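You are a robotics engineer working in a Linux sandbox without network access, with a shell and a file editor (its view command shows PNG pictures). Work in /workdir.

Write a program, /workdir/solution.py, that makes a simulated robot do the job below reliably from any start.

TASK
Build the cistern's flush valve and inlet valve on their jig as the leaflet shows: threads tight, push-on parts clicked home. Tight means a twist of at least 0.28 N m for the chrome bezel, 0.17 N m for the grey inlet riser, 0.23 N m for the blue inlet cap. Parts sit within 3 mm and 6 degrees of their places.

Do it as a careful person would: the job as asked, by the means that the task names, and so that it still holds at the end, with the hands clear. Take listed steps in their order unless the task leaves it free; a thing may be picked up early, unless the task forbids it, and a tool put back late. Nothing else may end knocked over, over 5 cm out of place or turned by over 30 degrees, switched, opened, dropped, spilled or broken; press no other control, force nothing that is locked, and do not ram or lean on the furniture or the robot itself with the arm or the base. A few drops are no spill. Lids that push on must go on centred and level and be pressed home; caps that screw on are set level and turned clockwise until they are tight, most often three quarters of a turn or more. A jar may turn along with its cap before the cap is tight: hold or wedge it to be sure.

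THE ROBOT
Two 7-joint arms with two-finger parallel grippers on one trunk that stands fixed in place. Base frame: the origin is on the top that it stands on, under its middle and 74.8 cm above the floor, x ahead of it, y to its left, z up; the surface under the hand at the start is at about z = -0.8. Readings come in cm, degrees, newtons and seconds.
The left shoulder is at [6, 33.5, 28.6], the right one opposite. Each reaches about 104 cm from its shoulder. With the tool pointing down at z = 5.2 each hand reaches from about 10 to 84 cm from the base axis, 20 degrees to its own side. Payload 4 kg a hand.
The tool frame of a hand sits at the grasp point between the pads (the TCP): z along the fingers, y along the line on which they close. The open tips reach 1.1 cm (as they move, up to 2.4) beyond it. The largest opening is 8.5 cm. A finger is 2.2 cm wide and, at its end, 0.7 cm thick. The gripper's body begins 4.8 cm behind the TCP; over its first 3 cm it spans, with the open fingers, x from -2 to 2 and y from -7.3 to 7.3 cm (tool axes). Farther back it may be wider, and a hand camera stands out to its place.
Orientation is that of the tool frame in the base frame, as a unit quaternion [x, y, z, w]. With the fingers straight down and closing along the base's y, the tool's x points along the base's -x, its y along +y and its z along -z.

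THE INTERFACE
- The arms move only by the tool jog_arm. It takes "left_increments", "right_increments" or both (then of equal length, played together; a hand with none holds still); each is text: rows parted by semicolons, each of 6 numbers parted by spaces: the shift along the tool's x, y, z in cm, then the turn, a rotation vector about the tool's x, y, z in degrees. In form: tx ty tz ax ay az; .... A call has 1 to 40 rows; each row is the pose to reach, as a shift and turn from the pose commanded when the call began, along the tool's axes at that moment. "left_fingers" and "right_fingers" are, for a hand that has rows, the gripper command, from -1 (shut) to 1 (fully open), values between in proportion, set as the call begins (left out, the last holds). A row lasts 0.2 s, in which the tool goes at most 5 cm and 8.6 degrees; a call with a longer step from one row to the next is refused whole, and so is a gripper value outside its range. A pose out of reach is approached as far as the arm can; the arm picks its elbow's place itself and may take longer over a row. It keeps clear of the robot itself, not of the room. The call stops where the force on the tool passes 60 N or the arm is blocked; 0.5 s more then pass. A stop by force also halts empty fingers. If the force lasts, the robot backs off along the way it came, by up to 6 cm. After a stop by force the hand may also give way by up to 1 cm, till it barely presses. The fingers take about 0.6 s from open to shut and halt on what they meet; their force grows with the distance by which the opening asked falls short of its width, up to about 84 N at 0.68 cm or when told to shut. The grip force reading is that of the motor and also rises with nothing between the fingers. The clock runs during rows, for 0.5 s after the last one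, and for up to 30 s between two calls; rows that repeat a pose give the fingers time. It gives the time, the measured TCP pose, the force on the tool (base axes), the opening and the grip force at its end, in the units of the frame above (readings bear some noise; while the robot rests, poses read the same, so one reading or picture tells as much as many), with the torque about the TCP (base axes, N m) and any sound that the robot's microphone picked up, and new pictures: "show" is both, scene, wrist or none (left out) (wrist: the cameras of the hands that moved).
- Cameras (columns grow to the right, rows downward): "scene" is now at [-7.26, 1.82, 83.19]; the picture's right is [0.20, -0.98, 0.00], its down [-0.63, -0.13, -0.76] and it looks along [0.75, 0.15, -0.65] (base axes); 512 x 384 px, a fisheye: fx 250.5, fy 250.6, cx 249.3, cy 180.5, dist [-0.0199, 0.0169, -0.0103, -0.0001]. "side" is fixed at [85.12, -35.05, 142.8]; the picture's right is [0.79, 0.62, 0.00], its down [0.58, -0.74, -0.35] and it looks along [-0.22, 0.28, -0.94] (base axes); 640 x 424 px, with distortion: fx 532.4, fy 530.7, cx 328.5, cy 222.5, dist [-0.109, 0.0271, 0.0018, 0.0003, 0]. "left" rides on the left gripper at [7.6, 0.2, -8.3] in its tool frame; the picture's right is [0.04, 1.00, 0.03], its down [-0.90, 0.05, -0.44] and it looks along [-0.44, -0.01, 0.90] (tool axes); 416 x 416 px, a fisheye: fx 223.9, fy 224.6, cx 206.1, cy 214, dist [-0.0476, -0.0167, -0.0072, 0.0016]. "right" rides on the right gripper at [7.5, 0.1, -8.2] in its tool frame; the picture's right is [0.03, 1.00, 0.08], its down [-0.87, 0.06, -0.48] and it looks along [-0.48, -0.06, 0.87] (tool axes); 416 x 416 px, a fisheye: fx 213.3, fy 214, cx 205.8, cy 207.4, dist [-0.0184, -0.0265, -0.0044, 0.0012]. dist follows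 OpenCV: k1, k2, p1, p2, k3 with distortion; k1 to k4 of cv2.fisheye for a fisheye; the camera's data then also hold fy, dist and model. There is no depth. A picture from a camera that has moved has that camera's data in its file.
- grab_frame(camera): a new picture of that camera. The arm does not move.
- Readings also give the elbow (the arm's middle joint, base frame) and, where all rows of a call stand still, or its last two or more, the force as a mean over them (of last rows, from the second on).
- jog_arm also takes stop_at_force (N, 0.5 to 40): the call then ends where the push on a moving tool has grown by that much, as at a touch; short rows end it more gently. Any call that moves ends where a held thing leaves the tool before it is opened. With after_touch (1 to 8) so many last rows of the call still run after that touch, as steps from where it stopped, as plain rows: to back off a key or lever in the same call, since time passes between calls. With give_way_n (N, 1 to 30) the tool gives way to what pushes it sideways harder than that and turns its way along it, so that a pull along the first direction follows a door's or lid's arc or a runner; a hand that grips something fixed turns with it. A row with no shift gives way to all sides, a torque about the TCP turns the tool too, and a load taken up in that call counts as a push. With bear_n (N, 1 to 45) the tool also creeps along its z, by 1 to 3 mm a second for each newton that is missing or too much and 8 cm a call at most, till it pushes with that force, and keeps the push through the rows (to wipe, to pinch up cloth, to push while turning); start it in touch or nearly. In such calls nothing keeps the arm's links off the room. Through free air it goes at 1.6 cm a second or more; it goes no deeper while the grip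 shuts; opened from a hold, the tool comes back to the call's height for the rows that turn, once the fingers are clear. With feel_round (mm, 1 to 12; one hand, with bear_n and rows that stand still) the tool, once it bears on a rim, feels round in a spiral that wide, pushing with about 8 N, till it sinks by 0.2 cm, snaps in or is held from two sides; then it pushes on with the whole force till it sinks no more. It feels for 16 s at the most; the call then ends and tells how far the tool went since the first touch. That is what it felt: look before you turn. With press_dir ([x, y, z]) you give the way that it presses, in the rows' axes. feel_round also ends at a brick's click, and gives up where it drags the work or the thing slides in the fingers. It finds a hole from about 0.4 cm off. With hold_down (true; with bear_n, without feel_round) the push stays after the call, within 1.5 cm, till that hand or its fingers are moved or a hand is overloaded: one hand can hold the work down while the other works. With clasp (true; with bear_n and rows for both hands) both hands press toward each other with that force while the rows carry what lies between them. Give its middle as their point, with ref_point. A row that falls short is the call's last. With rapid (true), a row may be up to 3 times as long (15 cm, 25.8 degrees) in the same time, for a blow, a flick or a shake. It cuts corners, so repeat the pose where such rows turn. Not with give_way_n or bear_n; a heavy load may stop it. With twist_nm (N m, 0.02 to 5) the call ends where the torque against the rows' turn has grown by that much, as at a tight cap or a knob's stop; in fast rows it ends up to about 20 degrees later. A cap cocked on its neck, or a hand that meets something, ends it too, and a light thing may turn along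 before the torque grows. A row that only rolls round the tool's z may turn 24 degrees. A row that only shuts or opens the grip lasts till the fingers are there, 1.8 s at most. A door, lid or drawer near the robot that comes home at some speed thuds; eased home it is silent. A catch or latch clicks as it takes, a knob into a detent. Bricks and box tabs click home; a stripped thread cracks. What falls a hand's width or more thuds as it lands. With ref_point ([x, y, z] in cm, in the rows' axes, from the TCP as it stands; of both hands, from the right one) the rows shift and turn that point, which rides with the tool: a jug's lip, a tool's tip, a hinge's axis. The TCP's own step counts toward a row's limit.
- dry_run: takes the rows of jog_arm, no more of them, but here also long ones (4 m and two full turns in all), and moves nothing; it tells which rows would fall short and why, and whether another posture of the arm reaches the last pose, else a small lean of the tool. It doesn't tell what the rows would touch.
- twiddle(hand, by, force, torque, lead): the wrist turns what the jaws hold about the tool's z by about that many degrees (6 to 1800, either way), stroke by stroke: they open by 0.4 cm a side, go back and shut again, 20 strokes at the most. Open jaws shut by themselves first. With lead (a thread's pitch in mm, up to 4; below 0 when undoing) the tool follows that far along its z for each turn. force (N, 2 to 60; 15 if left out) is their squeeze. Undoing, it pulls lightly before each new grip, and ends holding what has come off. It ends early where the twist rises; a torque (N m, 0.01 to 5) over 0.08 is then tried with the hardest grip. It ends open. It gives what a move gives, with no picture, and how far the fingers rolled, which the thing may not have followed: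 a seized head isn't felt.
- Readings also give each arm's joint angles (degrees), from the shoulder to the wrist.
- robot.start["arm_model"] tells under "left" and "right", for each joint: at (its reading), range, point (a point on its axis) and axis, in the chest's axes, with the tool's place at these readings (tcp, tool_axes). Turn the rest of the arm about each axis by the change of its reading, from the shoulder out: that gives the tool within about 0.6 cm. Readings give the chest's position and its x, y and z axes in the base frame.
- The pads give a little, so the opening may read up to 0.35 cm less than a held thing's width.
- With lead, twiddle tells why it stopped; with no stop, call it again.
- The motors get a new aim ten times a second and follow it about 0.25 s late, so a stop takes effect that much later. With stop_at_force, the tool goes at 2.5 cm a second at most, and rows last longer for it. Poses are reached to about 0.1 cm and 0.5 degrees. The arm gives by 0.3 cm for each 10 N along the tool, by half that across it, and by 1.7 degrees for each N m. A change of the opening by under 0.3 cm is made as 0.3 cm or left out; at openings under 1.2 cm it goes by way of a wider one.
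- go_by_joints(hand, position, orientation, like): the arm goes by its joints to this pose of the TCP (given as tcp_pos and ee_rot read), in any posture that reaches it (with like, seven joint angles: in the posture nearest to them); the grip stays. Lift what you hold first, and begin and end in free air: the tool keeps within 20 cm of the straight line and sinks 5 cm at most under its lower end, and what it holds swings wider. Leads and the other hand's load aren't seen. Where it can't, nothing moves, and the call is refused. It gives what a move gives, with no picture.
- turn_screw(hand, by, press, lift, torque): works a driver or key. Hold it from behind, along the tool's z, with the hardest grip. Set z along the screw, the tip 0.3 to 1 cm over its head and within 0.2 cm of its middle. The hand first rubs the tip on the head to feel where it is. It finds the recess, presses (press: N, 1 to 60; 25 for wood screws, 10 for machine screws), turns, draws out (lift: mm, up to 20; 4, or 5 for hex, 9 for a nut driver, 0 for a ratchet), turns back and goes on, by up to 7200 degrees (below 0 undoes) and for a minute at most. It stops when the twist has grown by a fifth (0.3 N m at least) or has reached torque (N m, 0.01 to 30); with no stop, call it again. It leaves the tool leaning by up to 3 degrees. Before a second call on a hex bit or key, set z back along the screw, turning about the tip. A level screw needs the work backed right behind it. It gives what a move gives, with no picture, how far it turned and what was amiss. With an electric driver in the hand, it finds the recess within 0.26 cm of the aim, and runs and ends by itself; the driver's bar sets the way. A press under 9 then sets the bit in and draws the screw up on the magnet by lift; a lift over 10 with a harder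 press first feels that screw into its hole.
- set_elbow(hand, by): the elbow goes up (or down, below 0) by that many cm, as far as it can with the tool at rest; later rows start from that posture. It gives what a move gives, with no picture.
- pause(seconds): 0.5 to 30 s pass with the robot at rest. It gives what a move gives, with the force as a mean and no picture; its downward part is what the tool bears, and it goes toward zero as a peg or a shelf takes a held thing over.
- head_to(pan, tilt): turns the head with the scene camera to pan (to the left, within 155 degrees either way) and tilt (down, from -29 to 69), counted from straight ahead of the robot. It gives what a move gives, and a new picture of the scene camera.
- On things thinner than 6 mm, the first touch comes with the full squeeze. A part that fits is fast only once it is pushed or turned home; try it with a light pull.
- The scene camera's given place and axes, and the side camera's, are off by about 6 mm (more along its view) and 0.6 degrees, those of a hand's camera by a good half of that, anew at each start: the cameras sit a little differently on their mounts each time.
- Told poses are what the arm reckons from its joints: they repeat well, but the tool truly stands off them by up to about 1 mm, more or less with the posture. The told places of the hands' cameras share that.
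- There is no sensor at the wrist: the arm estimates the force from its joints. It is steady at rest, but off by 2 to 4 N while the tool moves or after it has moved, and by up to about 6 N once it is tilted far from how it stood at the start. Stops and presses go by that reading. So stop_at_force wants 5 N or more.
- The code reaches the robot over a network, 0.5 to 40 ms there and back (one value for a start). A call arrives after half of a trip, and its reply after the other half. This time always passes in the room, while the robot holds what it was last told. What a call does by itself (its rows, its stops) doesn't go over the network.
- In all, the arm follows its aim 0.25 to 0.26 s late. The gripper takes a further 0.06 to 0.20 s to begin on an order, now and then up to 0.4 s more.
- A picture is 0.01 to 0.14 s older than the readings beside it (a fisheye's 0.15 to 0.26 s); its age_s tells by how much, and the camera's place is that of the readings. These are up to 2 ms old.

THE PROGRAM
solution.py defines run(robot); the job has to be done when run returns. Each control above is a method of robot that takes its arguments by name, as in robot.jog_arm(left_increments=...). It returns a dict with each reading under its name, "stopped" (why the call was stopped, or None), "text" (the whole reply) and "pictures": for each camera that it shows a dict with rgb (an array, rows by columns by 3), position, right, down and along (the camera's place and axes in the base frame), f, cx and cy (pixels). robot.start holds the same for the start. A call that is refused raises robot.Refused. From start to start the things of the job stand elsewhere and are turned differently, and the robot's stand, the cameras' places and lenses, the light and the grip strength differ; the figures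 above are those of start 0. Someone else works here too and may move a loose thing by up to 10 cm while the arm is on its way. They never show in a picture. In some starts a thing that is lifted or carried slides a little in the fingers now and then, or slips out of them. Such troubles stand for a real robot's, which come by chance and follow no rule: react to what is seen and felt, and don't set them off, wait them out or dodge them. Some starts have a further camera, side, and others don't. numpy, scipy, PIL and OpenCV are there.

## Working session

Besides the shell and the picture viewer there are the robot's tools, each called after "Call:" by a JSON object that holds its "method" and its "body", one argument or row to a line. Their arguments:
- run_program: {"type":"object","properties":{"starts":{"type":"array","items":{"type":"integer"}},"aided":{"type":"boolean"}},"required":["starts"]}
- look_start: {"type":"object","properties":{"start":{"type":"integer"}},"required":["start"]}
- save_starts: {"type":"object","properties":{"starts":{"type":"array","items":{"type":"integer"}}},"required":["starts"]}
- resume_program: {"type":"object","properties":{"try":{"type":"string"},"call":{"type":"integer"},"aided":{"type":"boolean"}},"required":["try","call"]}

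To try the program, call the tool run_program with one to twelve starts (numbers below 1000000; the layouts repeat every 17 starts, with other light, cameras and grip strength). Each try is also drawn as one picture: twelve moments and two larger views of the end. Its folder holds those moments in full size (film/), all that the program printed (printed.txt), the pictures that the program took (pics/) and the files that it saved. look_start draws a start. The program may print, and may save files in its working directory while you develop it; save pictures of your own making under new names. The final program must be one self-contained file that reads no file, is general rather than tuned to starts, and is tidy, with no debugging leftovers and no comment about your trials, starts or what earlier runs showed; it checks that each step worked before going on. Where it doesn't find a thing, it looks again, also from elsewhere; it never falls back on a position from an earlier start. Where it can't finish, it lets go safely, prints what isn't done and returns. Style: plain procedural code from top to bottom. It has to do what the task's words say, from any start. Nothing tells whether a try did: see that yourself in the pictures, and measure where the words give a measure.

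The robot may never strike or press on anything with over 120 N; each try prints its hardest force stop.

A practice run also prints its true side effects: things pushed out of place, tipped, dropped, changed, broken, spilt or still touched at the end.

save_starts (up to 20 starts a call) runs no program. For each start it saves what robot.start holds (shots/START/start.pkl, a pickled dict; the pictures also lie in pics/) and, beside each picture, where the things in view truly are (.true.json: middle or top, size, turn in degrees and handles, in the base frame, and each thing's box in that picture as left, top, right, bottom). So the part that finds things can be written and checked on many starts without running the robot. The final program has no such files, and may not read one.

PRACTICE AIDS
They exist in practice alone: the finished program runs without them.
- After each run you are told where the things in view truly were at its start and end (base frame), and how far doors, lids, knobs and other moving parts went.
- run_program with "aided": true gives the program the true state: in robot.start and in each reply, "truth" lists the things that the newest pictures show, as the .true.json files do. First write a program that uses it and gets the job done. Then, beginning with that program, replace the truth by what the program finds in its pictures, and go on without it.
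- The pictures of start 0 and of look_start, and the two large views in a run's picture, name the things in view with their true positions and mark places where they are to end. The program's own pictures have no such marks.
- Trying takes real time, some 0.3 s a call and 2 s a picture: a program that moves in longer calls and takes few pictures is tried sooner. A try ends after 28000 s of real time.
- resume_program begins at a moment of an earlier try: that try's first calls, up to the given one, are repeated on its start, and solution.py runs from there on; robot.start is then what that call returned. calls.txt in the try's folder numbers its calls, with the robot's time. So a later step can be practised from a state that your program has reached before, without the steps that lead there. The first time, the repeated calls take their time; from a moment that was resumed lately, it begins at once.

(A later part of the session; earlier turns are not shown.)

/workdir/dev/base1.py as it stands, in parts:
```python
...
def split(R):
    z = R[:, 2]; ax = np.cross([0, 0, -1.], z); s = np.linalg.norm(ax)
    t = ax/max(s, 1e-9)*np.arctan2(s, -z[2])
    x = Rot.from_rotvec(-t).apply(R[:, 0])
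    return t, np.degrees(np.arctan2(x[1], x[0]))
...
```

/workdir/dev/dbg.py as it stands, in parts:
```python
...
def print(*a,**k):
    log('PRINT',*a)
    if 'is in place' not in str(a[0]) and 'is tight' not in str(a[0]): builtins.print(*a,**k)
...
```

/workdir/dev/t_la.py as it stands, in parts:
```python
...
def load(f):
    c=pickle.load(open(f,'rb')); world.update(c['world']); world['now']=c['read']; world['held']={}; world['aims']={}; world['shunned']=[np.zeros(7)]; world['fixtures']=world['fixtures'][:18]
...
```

View /workdir/runs/067_start1053/film.png

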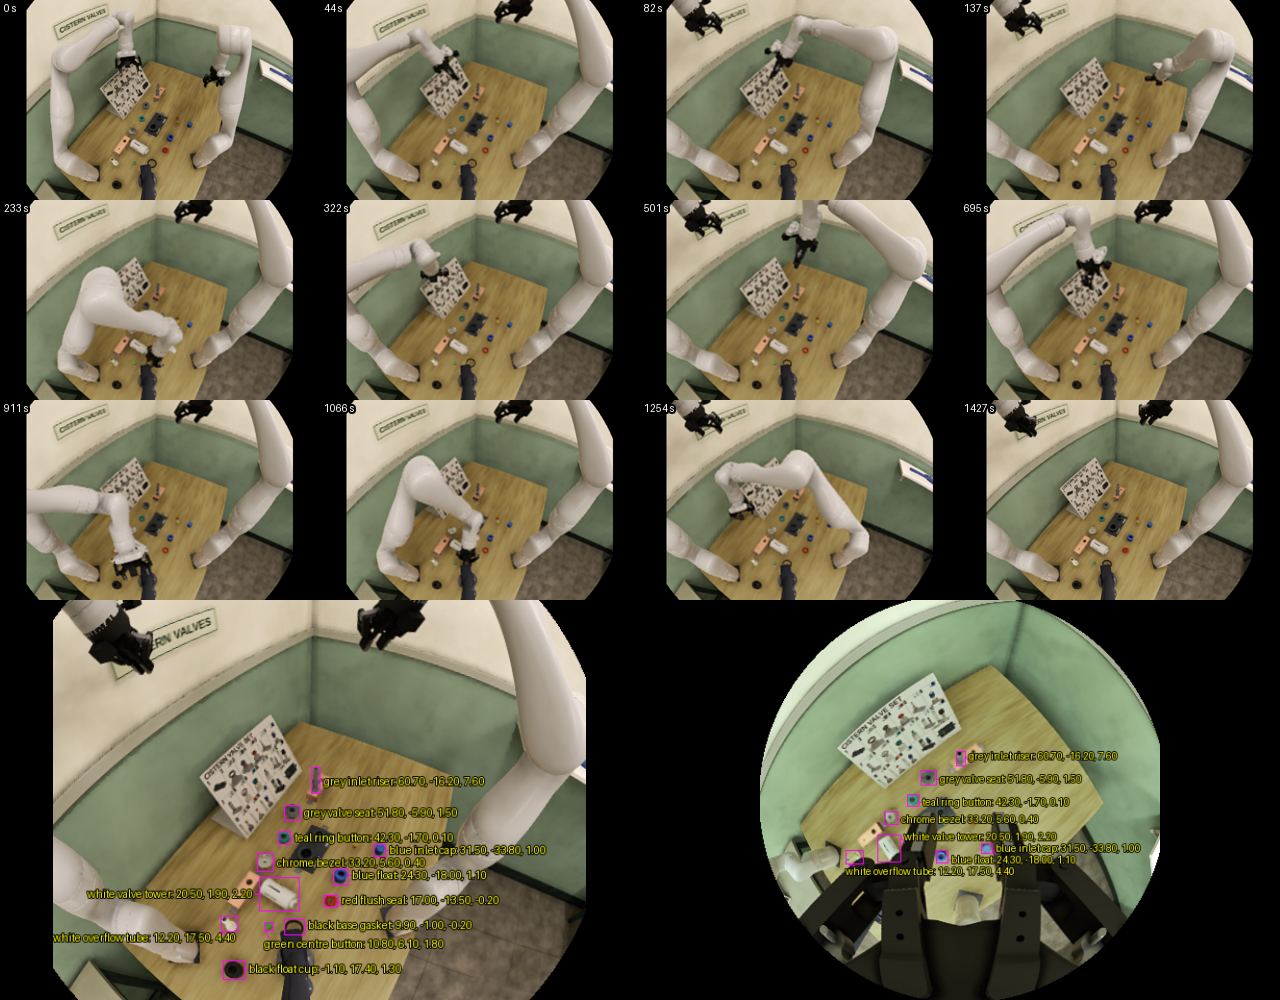

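```bash
cd /workdir/dev && cat sheet.py off.py; ls ../runs/067_start1053/pics | grep png | wc -l; cat p4_room.py
```

```text
import sys,cv2,numpy as np
d=sys.argv[1]; names=sys.argv[2].split(','); cols=int(sys.argv[3]) if len(sys.argv)>3 else 4
crop=[int(v) for v in sys.argv[4].split(',')] if len(sys.argv)>4 else None
import glob
ims=[]
for n in names:
    f=sorted(glob.glob(f'/workdir/runs/{d}*/pics/{n}_*.png') if '_start' not in d else glob.glob(f'/workdir/runs/{d}/pics/{n}_*.png'))[0]
    im=cv2.imread(f)
    if crop: im=im[crop[1]:crop[3],crop[0]:crop[2]]
    im=cv2.resize(im,(400,400),interpolation=cv2.INTER_CUBIC)
    cv2.putText(im,f.split('/')[-1],(5,20),0,0.6,(0,0,255),2)
    ims.append(im)
while len(ims)%cols: ims.append(ims[0]*0)
cv2.imwrite('/tmp/t.png',np.vstack([np.hstack(ims[i:i+cols]) for i in range(0,len(ims),cols)]))
# offline helpers
import sys,types,time,os; sys.path.insert(0,'/workdir/dev')
import vt, pickle, glob, json
from vt import tile, gam, truth0
for _f in sorted(glob.glob('/workdir/dev/p[0-9]*.py')): exec(compile(open(_f).read(),_f,'exec'))
np.set_printoptions(precision=2,suppress=True,linewidth=170)
FULL={'gasket':'black base gasket','seat':'grey valve seat','seal':'red flush seal','tube':'white overflow tube','float':'blue float','tower':'white valve tower','bezel':'chrome bezel','ring':'teal ring button','button':'green centre button','riser':'grey inlet riser','cup':'black float cup','filter':'yellow inlet filter','diaphragm':'orange diaphragm','cap':'blue inlet cap'}
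SC=np.array([1.005,0.966,1.03,1.026,1.03,1.012,1.035,0.986,0.987,0.984,0.965,1.035,0.973,0.979,1.017,1.021,0.992])/1.0355
def reset():
    world.clear()
    world['robot']=types.SimpleNamespace(start=pickle.load(open('/workdir/shots/1/start.pkl','rb')))
    world['arms']={h:measure_arm(h) for h in HANDS}
    world.update(now=world['robot'].start,shunned=[],room=ROOM,aims={},held={},parts={},fixtures=[],bench=-0.4,scale=0.966,mounts={h:np.zeros(6) for h in HANDS})
reset()
def mk(c):
    if isinstance(c,str): f=c; c=pickle.load(open(f,'rb')); c['file']=f
    world['now']=c['read']; v=make_view(c['hand'],c); v['rgb']=c['rgb']; v['tag']=c['tag']; v['truth']=c.get('truth'); v['raw']=c; return v
def raw(run,pat='*'): return sorted(glob.glob(f'/workdir/runs/{run}/v*_{pat}.pkl'))
def overlay(v,items,size=300,half=None,screens=(),g=0.65):
    px=[seen_edges(v,b,p,screens,2.0)[1] for b,p in items]; P=np.vstack(px)
    if not len(P): P=project(v,items[0][1][0][None]); P=np.clip(P,0,416)
    c=(P.max(0)+P.min(0))/2; half=half or (P.max(0)-P.min(0)).max()/2*1.15+6
    k=size/2/half; M=np.array([[k,0,size/2-k*c[0]],[0,k,size/2-k*c[1]]])
    m=gam(cv2.warpAffine(v['rgb'],M,(size,size),flags=cv2.INTER_CUBIC),g).copy()
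    for q,col in zip(px,[(255,0,255),(0,255,0),(0,255,255),(255,255,0)]*9):
        for u in q@M[:,:2].T+M[:,2]: cv2.circle(m,(int(round(u[0])),int(round(u[1]))),1,col,-1)
    return m
def label(m,s):
    cv2.putText(m,s,(2,12),0,0.42,(0,0,0),3); cv2.putText(m,s,(2,12),0,0.42,(255,255,0),1); return m
def circle_stats(items,body,xy=False,screens=()):
    """items: (view, pose); prints per circle the best change of radius and height"""
    circles=sorted({(x,y,z,r) for x,y,lo,hi,i,o in body['rings'] for z in (lo,hi) for r in (i,o) if r>0})
    rows={c:[] for c in circles}; sides={(x,y,lo,hi,o):[] for x,y,lo,hi,i,o in body['rings']}
    for v,pose in items:
        P,px,nr=seen_edges(v,body,pose,screens,2.0)
        if not len(P): continue
        miss,tr=nearest_edges(v,px,nr,2.5)
        pull=np.stack([((project(v,P+0.01*e)-px)*nr).sum(1)/0.01 for e in np.eye(3)],1)@pose[1]*pose[2]
        L=to_body(pose,P)
        for c in circles:
            d=L[:,:2]-c[:2]; k=(abs(np.hypot(*d.T)-c[3])<1e-4)&(abs(L[:,2]-c[2])<1e-4)
            rows[c].append(np.c_[(pull[k,:2]*unit(d[k])).sum(1),pull[k,2],pull[k,:2],miss[k],tr[k]])
        for c in sides:
            d=L[:,:2]-c[:2]; k=(abs(np.hypot(*d.T)-c[4])<1e-4)&(L[:,2]>c[2]+1e-3)&(L[:,2]<c[3]-1e-3)
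            sides[c].append(miss[k]/(pull[k,:2]*unit(d[k])).sum(1))
    for c in circles:
        A=np.vstack(rows[c]); n=4 if xy else 2
        if len(A)<15: continue
        x=np.zeros(n)
        for w in (1.5,1,.7,.7,.7):
            W=A[:,5]/(1+((A[:,4]-A[:,:n]@x)/w)**2)**2; x=np.linalg.solve((A[:,:n].T*W)@A[:,:n]+np.eye(n)*30,(A[:,:n].T*W)@A[:,4])
        print('  z%.2f r%.2f:'%(c[2],c[3]),np.round(x,2),'t%.1f'%W.mean(),end=';')
    print('  sides',[(c[4],round(float(np.median(np.concatenate(s))),2)) for c,s in sides.items() if len(np.concatenate(s))])
SURV={int(d.split('start')[1]):os.path.basename(d) for d in glob.glob('/workdir/runs/00[67]_start*')}
SURV=dict(sorted(SURV.items()))
def true_part(t,name):
    L=length(name); c=np.array(t['centre']); tilt=t.get('tilt',0) or 0
    ax=UP if tilt<5 else (-UP if tilt>170 else level(t['yaw']+90)*np.sin(np.radians(tilt))+UP*np.cos(np.radians(tilt)))
    return {'foot':c-ax*L/2,'axis':ax}
R10={i:'010_start%d'%i for i in (0,1,2,4,5,7,8,10,13,14,15,16)}
def load10(i):
    reset(); world.update(pickle.load(open(f'/workdir/dev/w{i}.pkl','rb')))
    V=[mk(f) for f in raw(R10[i])]; T=truth0(i)
    for v in V:
        for t in v['truth']: T[t['name']]=t
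    return V,T
def true_bench(T):
    z=[]
    for n in ('seat','float','cup','bezel','ring','cap','diaphragm'):
        t=T[FULL[n]]; z+=[t['foot_top_z'][0],t['foot_top_z'][1]-length(n),t['centre'][2]-length(n)/2]
    return np.mean(z)
def load_survey(run):
    reset(); fs=raw(run); sv=[f for f in fs if f.endswith('-.pkl')]
    c=pickle.load(open(fs[len(sv)],'rb')); world.update(c['world']); found=dict(world['parts']); world['parts']={}; world['held']={}
    V=[mk(f) for f in sv]; T={}
    for v in V:
        for t in v['truth'] or []: T[t['name']]=t
    return V,T,found
132
# ---------------------------------------------------------------- the bench and what is fixed on it

def plane_grid(middle, half, cell, height):
    steps = np.arange(-half, half + cell / 2, cell, dtype=np.float32)
    x, y = np.meshgrid(middle[0] + steps, middle[1] + steps)
    return np.dstack([x, y, np.full_like(x, height)])


def plane_map(views, images, grid):
    """The mean at each point of what the views' images hold there."""
    total, count = 0.0, 0.01
    for view, image in zip(views, images):
        pixels = project(view, grid)
        seen = sample(view["free"], pixels)
        total, count = total + seen * sample(image, pixels), count + seen
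    return total / count


def peaks(score, apart, count):
    """Rows and columns of the highest local maxima."""
    rows, columns = np.nonzero((score == ndimage.maximum_filter(score, 2 * apart + 1)) & (score > 0))
    best = np.argsort(-score[rows, columns])[:count]
    return list(zip(rows[best], columns[best]))


def tint(log):
    """Brightness, red over green and green over blue."""
    return log @ np.array([[1 / 3, 1, 0], [1 / 3, -1, 1], [1 / 3, 0, -1]], np.float32)


def measure_wood(views):
    """The bench's colour as one camera sees it."""
    grid = plane_grid((38, 0), 24, 1.0, world["bench"])
    colours = [sample(view["log"], project(view, grid))[in_sight(view, grid, ())] for view in views]
    return np.median(np.vstack(colours), axis=0)


def bare_wood(view):
    off = tint(blur(view["log"], 0.8) - world["wood"][view["hand"]])
    return view["free"] * (np.hypot(off[..., 1], off[..., 2]) < 0.16) * (np.abs(off[..., 0]) < 0.4)


def find_jig(views):
    """The dark plate with the two bosses: its pose and how well it matches."""
    grid = plane_grid((45, 0), 50, 0.5, world["bench"] + 0.8)
    darkness = [np.clip((world["wood"][v["hand"]][0] - v["log"][..., 0]) / 0.6, 0, 1) for v in views]
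    dark = plane_map(views, darkness, grid)
    patch, yaws, scores = plane_grid((0, 0), 14, 0.5, 0), np.arange(0, 180, 7.5), []
    for yaw in yaws:
        beyond = (np.abs(patch @ about("z", yaw))[..., :2] - JIG["boxes"][0][4:]).max(axis=2)
        inside, rim = beyond < -0.3, (beyond > 0) & (beyond < 2.5)
        scores.append(cv2.filter2D(dark, -1, inside / inside.sum() - rim / rim.sum()))
    scores, poses = np.array(scores), []
    for (row, column), flip in itertools.product(peaks(scores.max(axis=0), 12, 3), (0, 180)):
        yaw = yaws[np.argmax(scores[:, row, column])] + flip
        pose = (grid[row, column] - 0.8 * UP, about("z", yaw), world["scale"])
        poses.append(fit(views, JIG, pose, (1, 1, 0.5, 0, 0, 5, 0.03), reaches=(5, 4, 3, 3)))
    return max(poses, key=lambda pose: boss_match(views, pose))


def boss_match(views, pose):
    """How well the jig's outline matches, each view being allowed its own small shift."""
    near = sorted(views, key=lambda v: -len(seen_edges(v, JIG, pose)[0]))[:3]
    return np.mean([edge_score([v], JIG, fit([v], JIG, pose, (0.4, 0.4, 0.4, 0, 0, 1, 0))) for v in near])


def find_leaflet(views, jig):
    """The sheet that leans behind the jig: where paper lies within its border and wood without."""
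    def border(inset):
        points = [(x, inset, 0) for x in np.linspace(-19, 19, 8)]
        return points + [(side * (21 - inset), y, 0) for side in (-1, 1) for y in (2, 6, 10, 14)]

    points = np.array(border(1.0) + border(-1.0)) @ about("x", 60).T
    origins = jig[0] + np.array(list(itertools.product(range(-18, 19), range(11, 28), [0.2]))) @ jig[1].T
    paper = [np.clip((world["wood"][v["hand"]] - v["log"]) @ np.float32([1, 0, -1]) / 0.3, 0, 1) for v in views]
    best_score, best = -np.inf, None
    for yaw, size in itertools.product(range(-15, 16, 3), (0.92, 0.98, 1.04, 1.1)):
        axes = jig[1] @ about("z", yaw)
        found = plane_map(views, paper, origins[:, None] + size * points @ axes.T)
        scores = found[:, :16].mean(axis=1) - found[:, 16:].mean(axis=1)
        if scores.max() > best_score:
            best_score, best = scores.max(), (origins[np.argmax(scores)], axes @ about("x", 60), size)
    return fit(views, SHEET, best, (1, 1, 0.1, 1, 1, 2, 0.03), reaches=(5, 4, 3, 2))


def find_rack(views, jig, side):
    """The rack that is screwed down beside the jig on this side."""
    guess = (jig[0] + jig[1] @ [25.0 * side, 10.5, 0], jig[1], jig[2])
    return fit(views, RACK, guess, (0.3, 0.3, 0, 0, 0, 0.5, 0))


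def solids_of(body, pose):
    solids = [drum(from_body(pose, [x, y, low]), from_body(pose, [x, y, high]), outer * pose[2])
              for x, y, low, high, _, outer in body["rings"]]
    for x, y, low, high, half_x, half_y in body["boxes"]:
        half = np.array([half_x, half_y, (high - low) / 2]) * pose[2]
        solids.append(block(from_body(pose, [x, y, (low + high) / 2]), pose[1], half))
    return solids


def map_room(views, jig):
    """Notes all that stays where it is. The jig stands square in the middle of the bench."""
    sheet, racks = find_leaflet(views, jig), [find_rack(views, jig, side) for side in (-1, 1)]
    world.update(jig=jig, racks=racks, scale=jig[2])
    world["screens"] = [(JIG, jig), (SHEET, sheet)] + [(RACK, rack) for rack in racks]
    solids = [solid for body, pose in world["screens"] for solid in solids_of(body, pose)]
    solids += [block(pose[0], pose[1], np.array([half, 1.1, 0.5]) * pose[2])
               for pose, half in zip([jig] + racks, (11.4, 8.7, 8.7))]
    stand = (sheet[0], about("z", bearing(sheet[1][:, 0])), sheet[2])
    solids += [block(from_body(stand, [0, 20 - half, 0]), stand[1], np.array([21, half, high]) * sheet[2])
               for half, high in ((8, 6), (5, 16), (2.5, 26))]
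    solids += [block(jig[0] + jig[1] @ middle, jig[1], half) for middle, half in
               (([0, 52, 0], [99, 10, 200]), ([75, 0, 0], [10, 99, 200]), ([-80, 0, 0], [10, 99, 30]))]
    world["fixtures"] = solids


def grain_on_bench(view, grid, cell):
    """The wood's grain laid on the bench plane, and where it is usable."""
    grey, wood = view["log"].mean(axis=2), view["wood"]
    rays = grid - view["eye"].astype(np.float32)
    distance = np.linalg.norm(rays, axis=2)
    spread = 0.4 * cell * view["focal"][0] / np.median(distance)
    if spread > 0.6:
        grey = blur(grey * wood, spread) / (blur(wood, spread) + 1e-6)
    pixels = project(view, grid)
    usable = (sample(wood, pixels) > 0.99).astype(np.float32)
    grey = sample(grey, pixels) * usable
    fine, coarse = (blur(grey, s) / (blur(usable, s) + 1e-6) for s in (1.0, 3.0))
    sharp = distance ** 2 / -rays[..., 2] / view["focal"][0] < 3 * cell
    return fine - coarse, cv2.erode(usable, np.ones((3, 3), np.uint8)) * sharp


def pad_offset(views):
    """How far from their true place one camera's views show the open fingers, along the camera's axes."""
    def pads_in(view, offset):
        return view["tcp"] + view["tool"] @ offset, view["tool"][:, [1, 2, 0]], 1.0

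    views = [dict(view, free=np.ones_like(view["free"])) for view in views]
    best = max(itertools.product((-0.1, 0, 0.1), [0], np.arange(-1.2, 1.25, 0.12)),
               key=lambda offset: sum(edge_score([view], PADS, pads_in(view, offset)) for view in views))
    for _ in range(3):
        poses = [fit([v], PADS, pads_in(v, best), (0.2, 0.2, 0.2, 0, 0, 0, 0), reaches=(3, 2, 2)) for v in views]
        best = np.median([(pose[0] - view["tcp"]) @ view["tool"] for view, pose in zip(views, poses)], axis=0)
    return views[0]["tool"] @ best @ views[0]["told_axes"]


def calibrate(views, middle):
    """The error of one camera's mount, and the bench's height.

    They are those at which the views agree on the wood's grain and show the fingers where they are.
    """
    expected = np.r_[np.zeros(6), world["bench"]]
    doubt = np.array([0.3, 0.3, 0.4, 0.35, 0.35, 0.35, 1.0])
    guess = expected.copy()
    for view in views:
        view["wood"] = cv2.erode(bare_wood(view), np.ones((7, 7), np.uint8))
    for step, cell in enumerate([0.8] * 6 + [0.4] * 6 + [0.2] * 9 + [0.1] * 4):
        grid = plane_grid(middle, min(30, 200 * cell), cell, guess[6])
        for view in views:
            mount(view, guess)
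        if step in (16, 19, 22):
            expected[:3], doubt[:3] = guess[:3] - pad_offset(views), 0.003
        prior = np.diag(doubt ** -2)
        grain, weight = np.array([grain_on_bench(view, grid, cell) for view in views]).swapaxes(0, 1)
        weight *= weight.sum(axis=0) >= 2
        mean = (grain * weight).sum(axis=0) / (weight.sum(axis=0) + 1e-6)
        noise = 1.5 * np.median(np.abs(grain - mean)[weight > 0])
        weight /= 1 + ((grain - mean) / (2.5 * noise)) ** 2
        share = weight / (weight.sum(axis=0) + 1e-6)
        mean = (grain * share).sum(axis=0)
        rise_y, rise_x = np.gradient(mean, cell)
        slopes = np.zeros(grain.shape + (7,), np.float32)
        for view, slope in zip(views, slopes):
            rays = grid - view["eye"]
            pull = np.dstack([rise_x, rise_y, -(rise_x * rays[..., 0] + rise_y * rays[..., 1]) / rays[..., 2]])
            slope[:] = np.dstack([-pull @ view["axes"], -np.radians(np.cross(rays, pull) @ view["axes"]), pull[..., 2]])
        slopes -= (slopes * share[..., None]).sum(axis=0)
        used = weight > 0
        weighted = slopes[used].T * (weight[used] / (12 * noise ** 2)).astype(float)
        guess -= 1.3 * np.linalg.solve(weighted @ slopes[used] + prior,
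                                       weighted @ (grain - mean)[used] + prior @ (guess - expected))
    for view in views:
        mount(view, guess)
    return guess[:6], guess[6]


def overview(hand, turn=0):
    """Pictures of the whole bench from high above."""
    side, views = (1 if hand == "left" else -1), []
    for x, y, heading, lean in ((32, 20, 70, 25), (50, 10, 0, 35), (50, 0, -70, 30), (26, 10, -150, 20)):
        travel(hand, np.array([x, side * y, 34.0]), tool_axes(side * (heading + turn), lean))
        views.append(look(hand))
    return views


def close_ups(hand, spot, sides, nearest):
    """Pictures of a spot from those sides that the hand can get to, as near as there is room."""
    outward, views = bearing(spot - world["arms"][hand]["shoulder"]), []
    for heading, wished in sides:
        for lean, farther in itertools.product((wished, 0, 35, 50), (0, 3, 6, 10, 14)):
            axes = tool_axes(outward + heading, lean)
            position = spot - (nearest + farther) * axes[:, 2]
            posture = inverse(hand, position, axes)
            if posture is not None and arm_gaps(hand, posture, obstacles(hand)).min() > 1.2:
                try:
                    travel(hand, position, axes)
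                except Trouble:
                    continue
                views.append(look(hand))
                break
    return views


def survey():
    """Looks the bench over, calibrates both hand cameras on it and maps it. Returns the pictures."""
    world["fixtures"] = [block([60, 0, 0], np.eye(3), [42, 70, 29.5])]
    for hand in HANDS:
        glide(hand, np.r_[pose_of(hand)[0][:2], 40.0])
    views = {hand: overview(hand) for hand in HANDS}
    world["wood"] = {hand: measure_wood(views[hand]) for hand in HANDS}
    jig = find_jig(views["left"] + views["right"])
    map_room(views["left"] + views["right"], jig)
    world["fixtures"] += [block([45, 0, 0], np.eye(3), [60, 70, 10.5])]
    world["fixtures"] += [block(rack[0], rack[1], [6, 2, 16]) for rack in world["racks"]]
    heights = []
    for hand in reversed(HANDS):
        views[hand] += close_ups(hand, jig[0], ((-135, 20), (-45, 0), (45, 20), (135, 0)), 14)
        for end in (-45, 45):
            spot = jig[0] + jig[1] @ [end, -5, 0]
            if spot[0] > 20:
                views[hand] += close_ups(hand, spot, [(0, 35)], 26)
        world["mounts"][hand], height = calibrate(views[hand], jig[0])
        heights.append(height)
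    world["bench"] = np.mean(heights)
    views = views["left"] + views["right"]
    jig = (np.r_[jig[0][:2], world["bench"]], jig[1], jig[2])
    for _ in range(4):
        jig = fit(views, JIG, jig, (0.5, 0.5, 0, 0, 0, 2, 0.02), reaches=(6, 4, 3, 2, 1.5, 1.5))
    if edge_score(views, JIG, jig) < 0.3:
        raise Trouble("the jig was not found")
    map_room(views, jig)
    return views
```

```bash
cd /workdir/dev && export OMP_NUM_THREADS=1 OPENBLAS_NUM_THREADS=1 && python3 - <<'E'
import glob,json,numpy as np
np.set_printoptions(precision=1,suppress=True)
o=[]
for f in sorted(glob.glob('../runs/067_start1053/pics/*.json')):
    if 'true' in f: continue
    j=json.load(open(f)); p=np.array(j['position']); 
    if p[2]<24: print(f.split('/')[-1],p,np.round(j['along'],2))
print(j.keys())
E
cat p5_parts.py
```

```text
069_right.json [ 44.1 -12.2  21.1] [-0.5  0.1 -0.9]
077_right.json [29.6 -9.6 21.1] [ 0.5 -0.1 -0.9]
092_left.json [ 35.4 -18.3  21.3] [ 0.1  0.5 -0.9]
099_left.json [38.2 -3.3 21.3] [-0.1 -0.5 -0.9]
110_left.json [ 13.2 -13.2  11.4] [-0.2  0.7 -0.7]
115_left.json [ 13.3 -13.1   7.8] [-0.2  0.7 -0.7]
123_left.json [41.  11.1  9.8] [-0.3  0.6 -0.7]
137_right.json [39.8 26.2 13.4] [-0.2 -0.4 -0.9]
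220_left.json [ 15.3 -11.7  11.5] [-0.3  0.6 -0.7]
226_left.json [ 15.2 -11.6   7.8] [-0.3  0.6 -0.7]
233_left.json [41.  11.1  9.8] [-0.3  0.6 -0.7]
246_right.json [36.1 27.3 13.3] [-0.  -0.5 -0.9]
265_right.json [29.  18.  23.3] [ 0.4  0.1 -0.9]
309_right.json [38.9 13.3 23.3] [-0.2  0.4 -0.9]
373_left.json [17.6  0.2 23.8] [-0.5 -0.  -0.9]
378_left.json [20.6 -3.   9.7] [-0.8  0.2 -0.6]
384_left.json [20.6 -3.1  6.1] [-0.8  0.2 -0.6]
391_left.json [41.7  9.9  8.1] [-0.4  0.7 -0.6]
403_right.json [42.5 23.5 13.2] [-0.4 -0.2 -0.9]
422_right.json [28.6 19.9 23.2] [ 0.5 -0.  -0.9]
544_left.json [20.1 -4.8  9.7] [-0.8  0.3 -0.6]
550_left.json [20.  -4.8  6.1] [-0.8  0.3 -0.6]
557_left.json [41.7  9.9  8.1] [-0.4  0.7 -0.6]
569_right.json [32.3 26.4 13.2] [ 0.2 -0.4 -0.9]
647_right.json [28.8 18.5 23.2] [ 0.5  0.1 -0.9]
704_left.json [20.  -4.8  9.8] [-0.8  0.3 -0.6]
709_left.json [20.  -4.8  6. ] [-0.8  0.3 -0.6]
717_left.json [41.7  9.9  8. ] [-0.4  0.7 -0.6]
729_right.json [43.3 19.8 13.3] [-0.5  0.  -0.9]
dict_keys(['position', 'right', 'down', 'along', 'f', 'cx', 'cy', 'fy', 'dist', 'model', 'age_s'])
# ---------------------------------------------------------------- finding the parts

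# Ranges of log brightness, red over green and green over blue, in light that shows the bench as WOOD.
WOOD = np.array([5.07, 0.16, 0.35])
TINTS = {
    "gasket": [(0, 4.1), (-0.05, 0.3), (-0.05, 0.7)],
    "seat": [(4.4, 5.1), (-0.05, 0.1), (-0.05, 0.12)],
    "seal": [(4, 4.9), (0.7, 2), (-0.7, 0.85)],
    "tube": [(4.8, 6), (0, 0.13), (0, 0.26)],
    "float": [(3.6, 5), (-1, -0.15), (-1, -0.2)],
    "tower": [(4.8, 6), (0, 0.13), (0, 0.26)],
    "bezel": [(4.4, 6), (-0.05, 0.13), (-0.05, 0.26)],
    "ring": [(4.1, 5.4), (-2, -0.25), (-0.1, 0.3)],
    "button": [(3.8, 5.3), (-1, -0.2), (0.3, 2)],
    "riser": [(4.3, 5), (0, 0.12), (0, 0.18)],
    "cup": [(0, 4.3), (-0.05, 0.2), (-0.05, 0.35)],
    "filter": [(4.1, 5.3), (0, 0.32), (0.55, 3)],
    "diaphragm": [(3.9, 5), (0.42, 0.9), (0.35, 3)],
    "cap": [(3.8, 5), (-1, -0.15), (-1, -0.25)],
}

# How far the axis is from upright when a part lies on its side; the limp gasket never does.
LYING = {"seat": 69, "seal": 90, "tube": 95, "float": 90, "tower": 90, "bezel": 80, "ring": 90, "button": 90,
         "riser": 92, "cup": 90, "filter": 78, "diaphragm": 90, "cap": 90}
STEMMED = ("tube", "button", "riser", "filter")

# From close by, a cap on its head shows all the edges of an upright one; the bezel's reflections fake edges.
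UPSIDE_DOWN_ODDS = {"cap": 1.05, "bezel": 0.75}

# The most distinct parts are sought first, so that later ones are not mistaken for them.
SEARCH_ORDER = ("seal", "ring", "float", "cap", "button", "cup", "seat", "tube", "tower", "riser", "diaphragm",
                "filter", "gasket", "bezel")


def score_of(part):
    return part["score"]


def either_way_up(name):
    return len(RINGS[name]) == 1


def other_way_up(name, part):
    return dict(part, foot=part["foot"] + length(name) * part["axis"], axis=-part["axis"])


def flesh(name, axis):
    """Points spread through the thick sections of the part with this axis, counted from its foot."""
    rings, k = shape(name)[shape(name)[:, 3] > 0.8], np.arange(36)
    low, high, inner, outer = rings[k % len(rings)].T
    radius, along = 0.35 * inner + 0.65 * outer, low + (high - low) * (0.1 + 0.8 * (k * 0.29 % 1))
    return np.c_[radius * np.cos(2.4 * k), radius * np.sin(2.4 * k), along] @ swing(UP, axis).T


def waist(name):
    """The height of the middle of the part's bulk."""
    low, high, _, outer = shape(name).T
    return np.average((low + high) / 2, weights=(high - low) * outer ** 2)


def middle_of(name, part):
    return part["foot"] + waist(name) * part["axis"]


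def likeness(view, name):
    """For each pixel, from 0 to 1, how much it has the part's colour rather than the bench's."""
    wood = tint(world["wood"][view["hand"]])
    colour = tint(blur(view["log"], 0.6))
    unlike_wood = 1 - np.exp(-(((colour - wood) / np.float32([0.7, 0.12, 0.15])) ** 2).sum(axis=2))
    # What tinges the bench may be the light, which tinges the part too, or the wood itself.
    casts = np.float32((wood - WOOD) * [[1, 0.5, 0.6], [1, 0.1, 0.1]])
    low, high = np.float32(TINTS[name]).T
    excess = colour - np.clip(colour, low + casts.min(axis=0), high + casts.max(axis=0))
    return unlike_wood * np.exp(-((excess / np.float32([0.2, 0.08, 0.1])) ** 2).sum(axis=2))


def stands_over(body, pose, spots):
    return np.all(np.abs(to_body(pose, spots))[..., :2] < body["boxes"][0][4:], axis=-1)


def on_rack(spots):
    return sum(stands_over(RACK, rack, spots) for rack in world["racks"]) > 0


def resting(name, spots, axis):
    """The foot of a part that rests with its middle over these spots: on the bench, the jig's plate or a rack."""
    rings = shape(name)
    lowest = (rings[:, :2] * axis[2] - rings[:, 3:] * np.hypot(axis[0], axis[1])).min()
    shelf = RACK["boxes"][0][3] * world["scale"]
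    if axis[2] > 0.99 and name in STEMMED:
        shelf -= rings[0, 1]
    ground = JIG["boxes"][0][3] * world["scale"] * stands_over(JIG, world["jig"], spots)
    ground = ground + shelf * on_rack(spots)
    feet = spots - waist(name) * axis
    feet[..., 2] = world["bench"] + ground - lowest
    return feet


def within_bench(spots):
    """How far the spots lie within the bench's edges."""
    origin, axes, _ = world["jig"]
    return (BENCH - np.abs((spots - origin) @ axes)[..., :2]).min(axis=-1)


def on_open_bench(spots):
    """Which spots are on the bench and under neither the leaflet nor the robot."""
    sheet = world["screens"][1][1]
    from_sheet = (spots - sheet[0]) @ about("z", bearing(sheet[1][:, 0])) / sheet[2]
    free = (within_bench(spots) > 0) & ((np.abs(from_sheet[..., 0]) > 21) | (from_sheet[..., 1] < 0))
    for hand in HANDS:
        free &= np.abs(spots - world["arms"][hand]["shoulder"])[..., :2].max(axis=-1) > 6
    return free & (np.hypot(spots[..., 0], spots[..., 1]) > 6)


def screens_for(name):
    return world["screens"] + [(body_of(n), pose_from(part)) for n, part in world["parts"].items() if n != name]


def best_views(views, point, screens, count):
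    clear = [view for view in views if in_sight(view, point[None], screens)[0]]
    return sorted(clear, key=lambda view: np.linalg.norm(view["eye"] - point))[:count]


def rim_map(views, grid, cell, radius):
    """For each point of a level grid, how clearly the views show a circle of this radius round it."""
    total, count = 0.0, 0.5
    for view in views:
        pixels = project(view, grid)
        flat = blur(sample(view["log"], pixels), 0.7)
        dx, dy = cv2.Sobel(flat, cv2.CV_32F, 1, 0) / 8, cv2.Sobel(flat, cv2.CV_32F, 0, 1) / 8
        xx, yy, xy = (np.einsum("ijk,ijk->ij", a, b) for a, b in ((dx, dx), (dy, dy), (dx, dy)))
        seen = sample(view["free"], pixels)
        total, count = total + seen / (xx + yy + 0.035 ** 2) * np.array([xx - yy, 2 * xy]), count + seen
    x, y, _ = np.moveaxis(plane_grid((0, 0), cell * (radius // cell + 3), cell, 0), 2, 0)
    ring = np.exp(-((np.hypot(x, y) - radius) / cell) ** 2)
    ring /= ring.sum() * (x * x + y * y + 1e-6)
    return sum(cv2.filter2D(field / count, -1, ring * way) for field, way in zip(total, (x * x - y * y, 2 * x * y)))


def standing_places(name, views, images, middle, half, axis):
    """Places with the axis straight up or down at which the part's widest rim shows."""
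    rings = shape(name)
    radius, along = max((r, z * axis[2]) for low, high, _, r in rings for z in (low, high))
    if name in ("tube", "riser") and axis[2] > 0:
        radius, along = rings[-1, 3], length(name)
    feet = resting(name, plane_grid(middle, half, 0.25, 0), axis).astype(np.float32)
    rims = feet + np.float32(along * UP)
    colour = blur(plane_map(views, images, rims[::2, ::2]), 1.4 * radius)
    score = rim_map(views, rims, 0.25, radius) * np.minimum(0.05 + cv2.resize(colour, rims.shape[1::-1]), 0.25)
    return [{"foot": feet[peak].astype(float), "axis": axis} for peak in peaks(score * on_open_bench(feet), 4, 12)]


def lying_places(name, views, images, middle, half, screens):
    """Places on its side, round the patches of its colour, at which the part's outline shows."""
    tilt, radius, found = np.radians(LYING[name]), shape(name)[:, 3].max(), []
    axes = [level(yaw) * np.sin(tilt) + UP * np.cos(tilt) for yaw in range(0, 180 if either_way_up(name) else 360, 12)]
    grid = middle_of(name, {"foot": resting(name, plane_grid(middle, half, 0.5, 0), axes[0]), "axis": axes[0]})
    colour = plane_map(views, images, grid)
    patches = (blur(colour, 1.2 * radius) - 0.8 * blur(colour, 4 * radius)) * on_open_bench(grid)
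    for peak in peaks(patches, 8, 8):
        near = best_views(views, grid[peak], screens, 3)
        if not near or patches[peak] < 0.3 * patches.max():
            continue
        spots = plane_grid(grid[peak], 0.6 + length(name) / 5, 0.25, 0).reshape(-1, 3)
        for axis in axes:
            feet = resting(name, spots, axis)
            central = {"foot": feet[len(feet) // 2], "axis": axis}
            matches = []
            for view in near:
                points, _, normals = seen_edges(view, body_of(name), pose_from(central), screens, 5.0)
                matches.append(edge_match(view, project(view, points + (feet - central["foot"])[:, None]), normals))
            scores = np.hstack(matches).sum(axis=1) / (np.hstack(matches).shape[1] + 5)
            best = np.argsort(-scores)[:30]
            scores = scores[best] * plane_map(views, images, feet[best, None] + flesh(name, axis)).mean(axis=1)
            found.append({"foot": feet[best[np.argmax(scores)]], "axis": axis, "score": scores.max()})
    return sorted(found, key=score_of)[-10:]


def settle(name, part, views, screens, spread=0.4):
    """The resting part's place moved onto the edges in the views, with a score from 0 to 1."""
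    middle = middle_of(name, part)
    lying = abs(part["axis"][2]) < 0.9
    reach = np.clip(spread * views[0]["focal"][0] / np.linalg.norm(views[0]["eye"] - middle), 2.5, 8)
    pose = fit(views, body_of(name), pose_from(part), (spread, spread, 0.03, 0, 0, 10 * lying, 0), screens,
               pivot=middle, reaches=(reach, 0.8 * reach, 0.5 * reach + 1, 2, 1.5))
    return {"foot": pose[0], "axis": pose[1][:, 2], "score": edge_score(views, body_of(name), pose, screens)}


def colour_share(name, part, views, images):
    return plane_map(views, images, part["foot"] + flesh(name, part["axis"])).mean()


def overlap(name, part, screens):
    """The share of the part that would be inside something else."""
    points = part["foot"] + flesh(name, part["axis"])
    solids = [solid for body, pose in screens if body != RACK for solid in solids_of(body, pose)]
    return np.mean(gaps(np.c_[points, np.zeros(len(points))], solids).min(axis=0) < 0)


def rate(name, place, views, images, screens):
    """A place settled on the views and scored by outline and colour."""
    near = best_views(views, middle_of(name, place), screens, 8 if name == "tower" else 4)
    if not near or overlap(name, place, screens) > 0.12:
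        return dict(place, score=0.0)
    part = settle(name, place, near, screens)
    share = colour_share(name, part, views, images) + 0.15 * (name == "bezel")
    part["score"] *= min(0.15 + 3 * share, 0.7 + 0.4 * share) * max(0.0, 1 - 3 * overlap(name, part, screens))
    if name == "diaphragm" and on_rack(part["foot"]):
        # The holes in the orange racks look much like it.
        part["score"] *= 0.65
    part["score"] *= bool(on_open_bench(middle_of(name, part)) and best_views(near, middle_of(name, part), screens, 1))
    return part


def variants(name, part, views):
    """Places nearby for which this one may have been mistaken."""
    foot, axis = part["foot"], part["axis"]
    if abs(axis[2]) > 0.9:
        places = [{"foot": foot + 0.5 * level(way), "axis": axis} for way in (0, 90, 180, 270)]
        if name in STEMMED and on_rack(foot) and len(views) > 2:
            places.append({"foot": foot + 0.7 * UP, "axis": axis})
        return places
    places = [{"foot": foot + by * axis * [1, 1, 0], "axis": axis} for by in (-1, -0.5, 0.5, 1)]
    return places + [{"foot": foot + (length(name) + by) * axis * [1, 1, 0], "axis": axis * [-1, -1, 1]}
                     for by in (-1, 0, 1) if not either_way_up(name)]


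def polish(name, part, views, images, screens):
    for _ in range(3):
        best = max((rate(name, place, views, images, screens) for place in variants(name, part, views)), key=score_of)
        if best["score"] < part["score"] + 0.01:
            break
        part = best
    return part


def right_way_round(tower, views):
    """The lying tower with its neck, which has few edges, at that end where the views show less of the bench."""
    shoulder, top, inner, _ = shape("tower")[-1]
    neck = np.array([inner * level(way) + (top - 0.3) * UP for way in range(0, 360, 30)])
    wood = [bare_wood(view) for view in views]
    reverse = dict(tower, foot=tower["foot"] + shoulder * tower["axis"], axis=-tower["axis"])
    return min(tower, reverse, key=lambda p: plane_map(views, wood, p["foot"] + neck @ swing(UP, p["axis"]).T).sum())


def search(name, views, middle, half, but=None):
    """The part's likeliest place within half of middle, but for one spot: standing, lying or upside down. Or None."""
    images, screens, best = [likeness(view, name) for view in views], screens_for(name), {"score": 0.22}
    ways = [(UP, 1.0)] + [(None, 0.95)] * (name in LYING)
    ways += [(-UP, UPSIDE_DOWN_ODDS.get(name, 0.9) - 0.12 * (half > 20))] * (not either_way_up(name))
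    for axis, odds in ways:
        if best["score"] > 0.55 and odds < 1:
            continue
        if axis is None:
            places = lying_places(name, views, images, middle, half, screens)
        else:
            places = standing_places(name, views, images, middle, half, axis)
        places = [place for place in places if but is None or np.linalg.norm(middle_of(name, place) - but) > 3]
        rated = sorted((rate(name, place, views, images, screens) for place in places), key=score_of, reverse=True)
        for rank, part in enumerate(rated[:5]):
            if rank < 2 and part["score"] > 0.5 * best["score"] or axis is UP and best["score"] < 0.5:
                part = polish(name, part, views, images, screens)
                best = max(best, dict(part, score=odds * part["score"]), key=score_of)
    if "foot" not in best:
        return None
    return right_way_round(best, views) if name == "tower" and abs(best["axis"][2]) < 0.5 else best
```

```bash
cd /workdir/dev && python3 sheet.py 067_start1053 110,115,123,226,233,384,391,709 4
```

```text
(no output)
```

View /tmp/t.png

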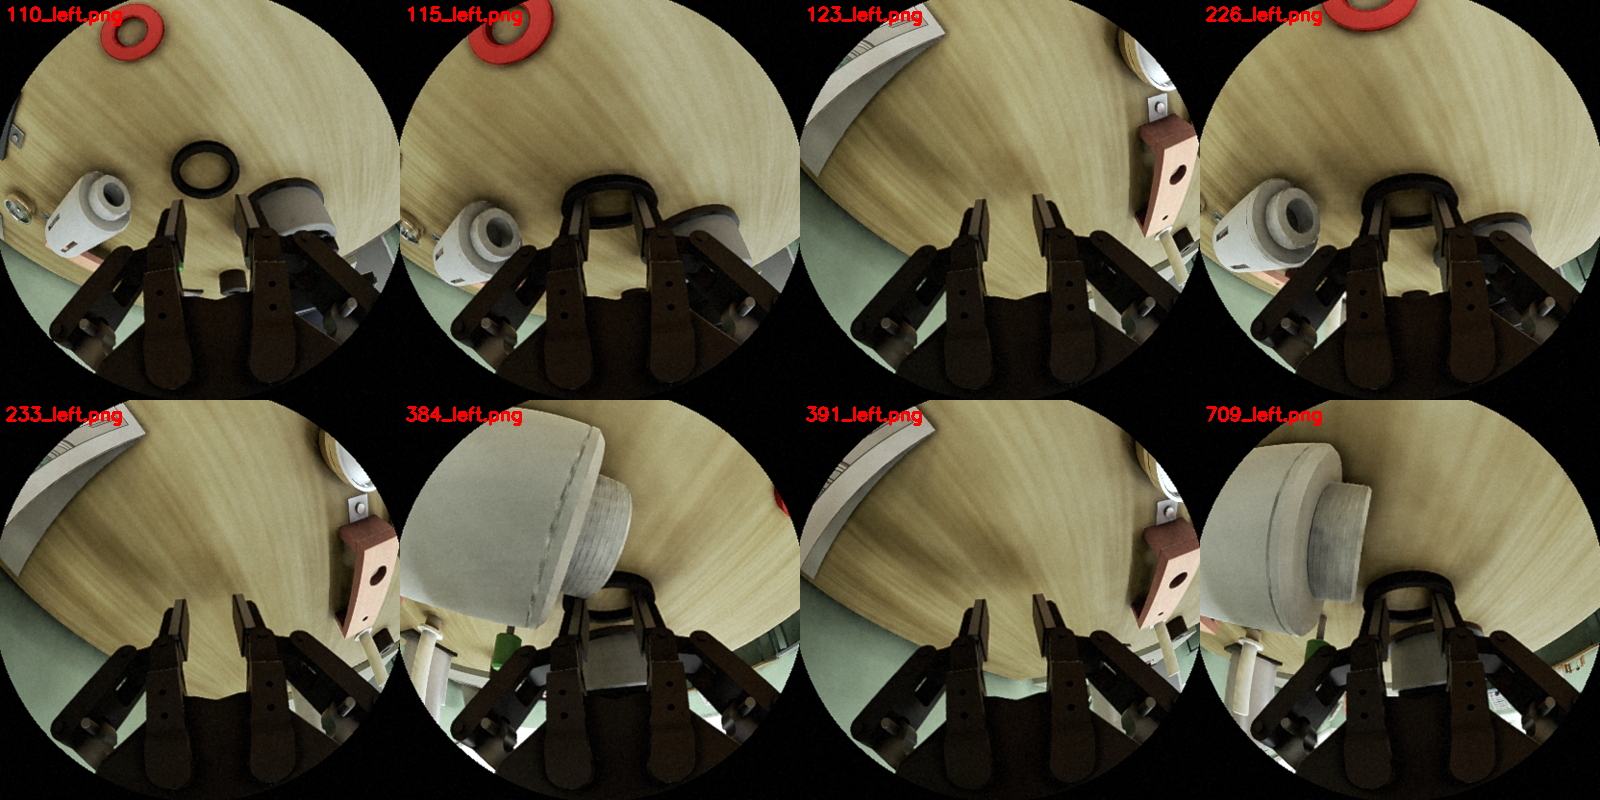

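```bash
cd /workdir/dev && export OMP_NUM_THREADS=1 OPENBLAS_NUM_THREADS=1 && cat > lp.py <<'E'
import glob,json,sys,numpy as np
np.set_printoptions(precision=1,suppress=True)
run,a,b=sys.argv[1],int(sys.argv[2]),int(sys.argv[3]); zmax=float(sys.argv[4]) if len(sys.argv)>4 else 30
T={int(l.split()[0]):l.split()[1] for l in open(f'../runs/{run}/calls.txt')}
for f in sorted(glob.glob(f'../runs/{run}/pics/*.json'),key=lambda f:int(f.split('/')[-1].split('_')[0])):
    k=int(f.split('/')[-1].split('_')[0])
    if 'true' in f or not a<=k<=b: continue
    j=json.load(open(f)); p=np.array(j['position'])
    if p[2]<zmax: print(f.split('/')[-1][:-5],p,np.round(j['along'],2),end=' | ')
E
python3 lp.py 067_start1069 1240 1560 33; echo; echo; python3 lp.py 067_start1067 320 400 33
```

```text
1240_right [19.9  7.6 25.2] [-0.1  0.1 -1. ] | 1246_right [20.4  7.2 25.2] [-0.  -0.2 -1. ] | 1253_right [20.6  7.9 25.2] [ 0.2  0.  -1. ] | 1258_right [19.8 29.5 17.4] [-0.2 -0.4 -0.9] | 1263_right [20.1 29.4 11.2] [-0.2 -0.4 -0.9] | 1272_right [22.9 15.2 23.8] [-0.3  0.4 -0.9] | 1277_right [17.2 20.9 25.2] [-0.1 -0.1 -1. ] | 1283_right [17.8 21.4 25.2] [ 0.1 -0.1 -1. ] | 1326_right [25.1 18.4 23.8] [-0.4  0.2 -0.9] | 1331_right [17.4 21.  25.3] [-0.1 -0.2 -1. ] | 1337_right [17.6 21.6 25.2] [ 0.2  0.  -1. ] | 1386_right [25.7 22.3 23.8] [-0.5 -0.  -0.9] | 1392_right [17.5 21.  25.3] [ 0.  -0.2 -1. ] | 1396_right [17.5 21.8 25.3] [ 0.1  0.1 -1. ] | 1464_right [24.  16.3 23.8] [-0.4  0.3 -0.9] | 1469_right [17.2 21.  25.2] [-0.1 -0.1 -1. ] | 1475_right [17.6 21.5 25.2] [ 0.2 -0.  -1. ] | 1524_right [25.6 20.  23.8] [-0.5  0.1 -0.9] | 1529_right [17.4 21.  25.2] [-0.  -0.2 -1. ] | 1535_right [17.7 21.7 25.2] [ 0.2  0.  -1. ] | 

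320_right [ 63.  -21.3  23.7] [-0.5  0.  -0.9] | 326_right [ 62.9 -21.3  16.2] [-0.5  0.  -0.9] | 330_right [53.4 -8.1 23.7] [-0.5 -0.2 -0.9] | 353_right [53.2 -8.2 24.7] [-0.4 -0.2 -0.9] | 361_left [ 10.8 -16.   15.1] [-0.5  0.3 -0.8] | 366_left [ 10.7 -15.9   8.7] [-0.5  0.3 -0.8] | 378_left [  3.2 -11.2  25.4] [-0. -0. -1.] | 383_left [  1.3 -18.6  24.2] [ 0.1  0.3 -0.9] | 388_left [ 9.7 -9.  30.2] [-0.3 -0.1 -0.9] | 396_left [ 1.1 -8.3 31. ] [ 0. -0. -1.] | 
```

```bash
cd /workdir/dev && export OMP_NUM_THREADS=1 OPENBLAS_NUM_THREADS=1 && python3 lp.py 067_start1069 1150 1239 33; python3 sheet.py 067_start1069 1258,1263,1272 3; cp /tmp/t.png /tmp/a.png; python3 sheet.py 067_start1067 361,378,383 3; python3 -c "
import cv2,numpy as np
cv2.imwrite('/tmp/t.png',np.vstack([cv2.imread('/tmp/a.png'),cv2.imread('/tmp/t.png')]))"
```

```text
1182_right [45.5 -0.3 31.1] [-0.4 -0.2 -0.9] | 1191_left [ 24.  -20.4  14.8] [-0.6 -0.2 -0.8] | 1196_left [ 24.  -20.4   8.5] [-0.6 -0.2 -0.8] | 1210_left [ 15.2 -24.8  25.4] [ 0.1 -0.  -1. ] | 1216_left [ 14.6 -23.4  25.4] [-0.   0.1 -1. ] | 1220_left [ 21.  -16.1  14.8] [-0.4 -0.5 -0.8] | 1225_left [ 21.1 -16.1   8.4] [-0.4 -0.5 -0.8] | 
```

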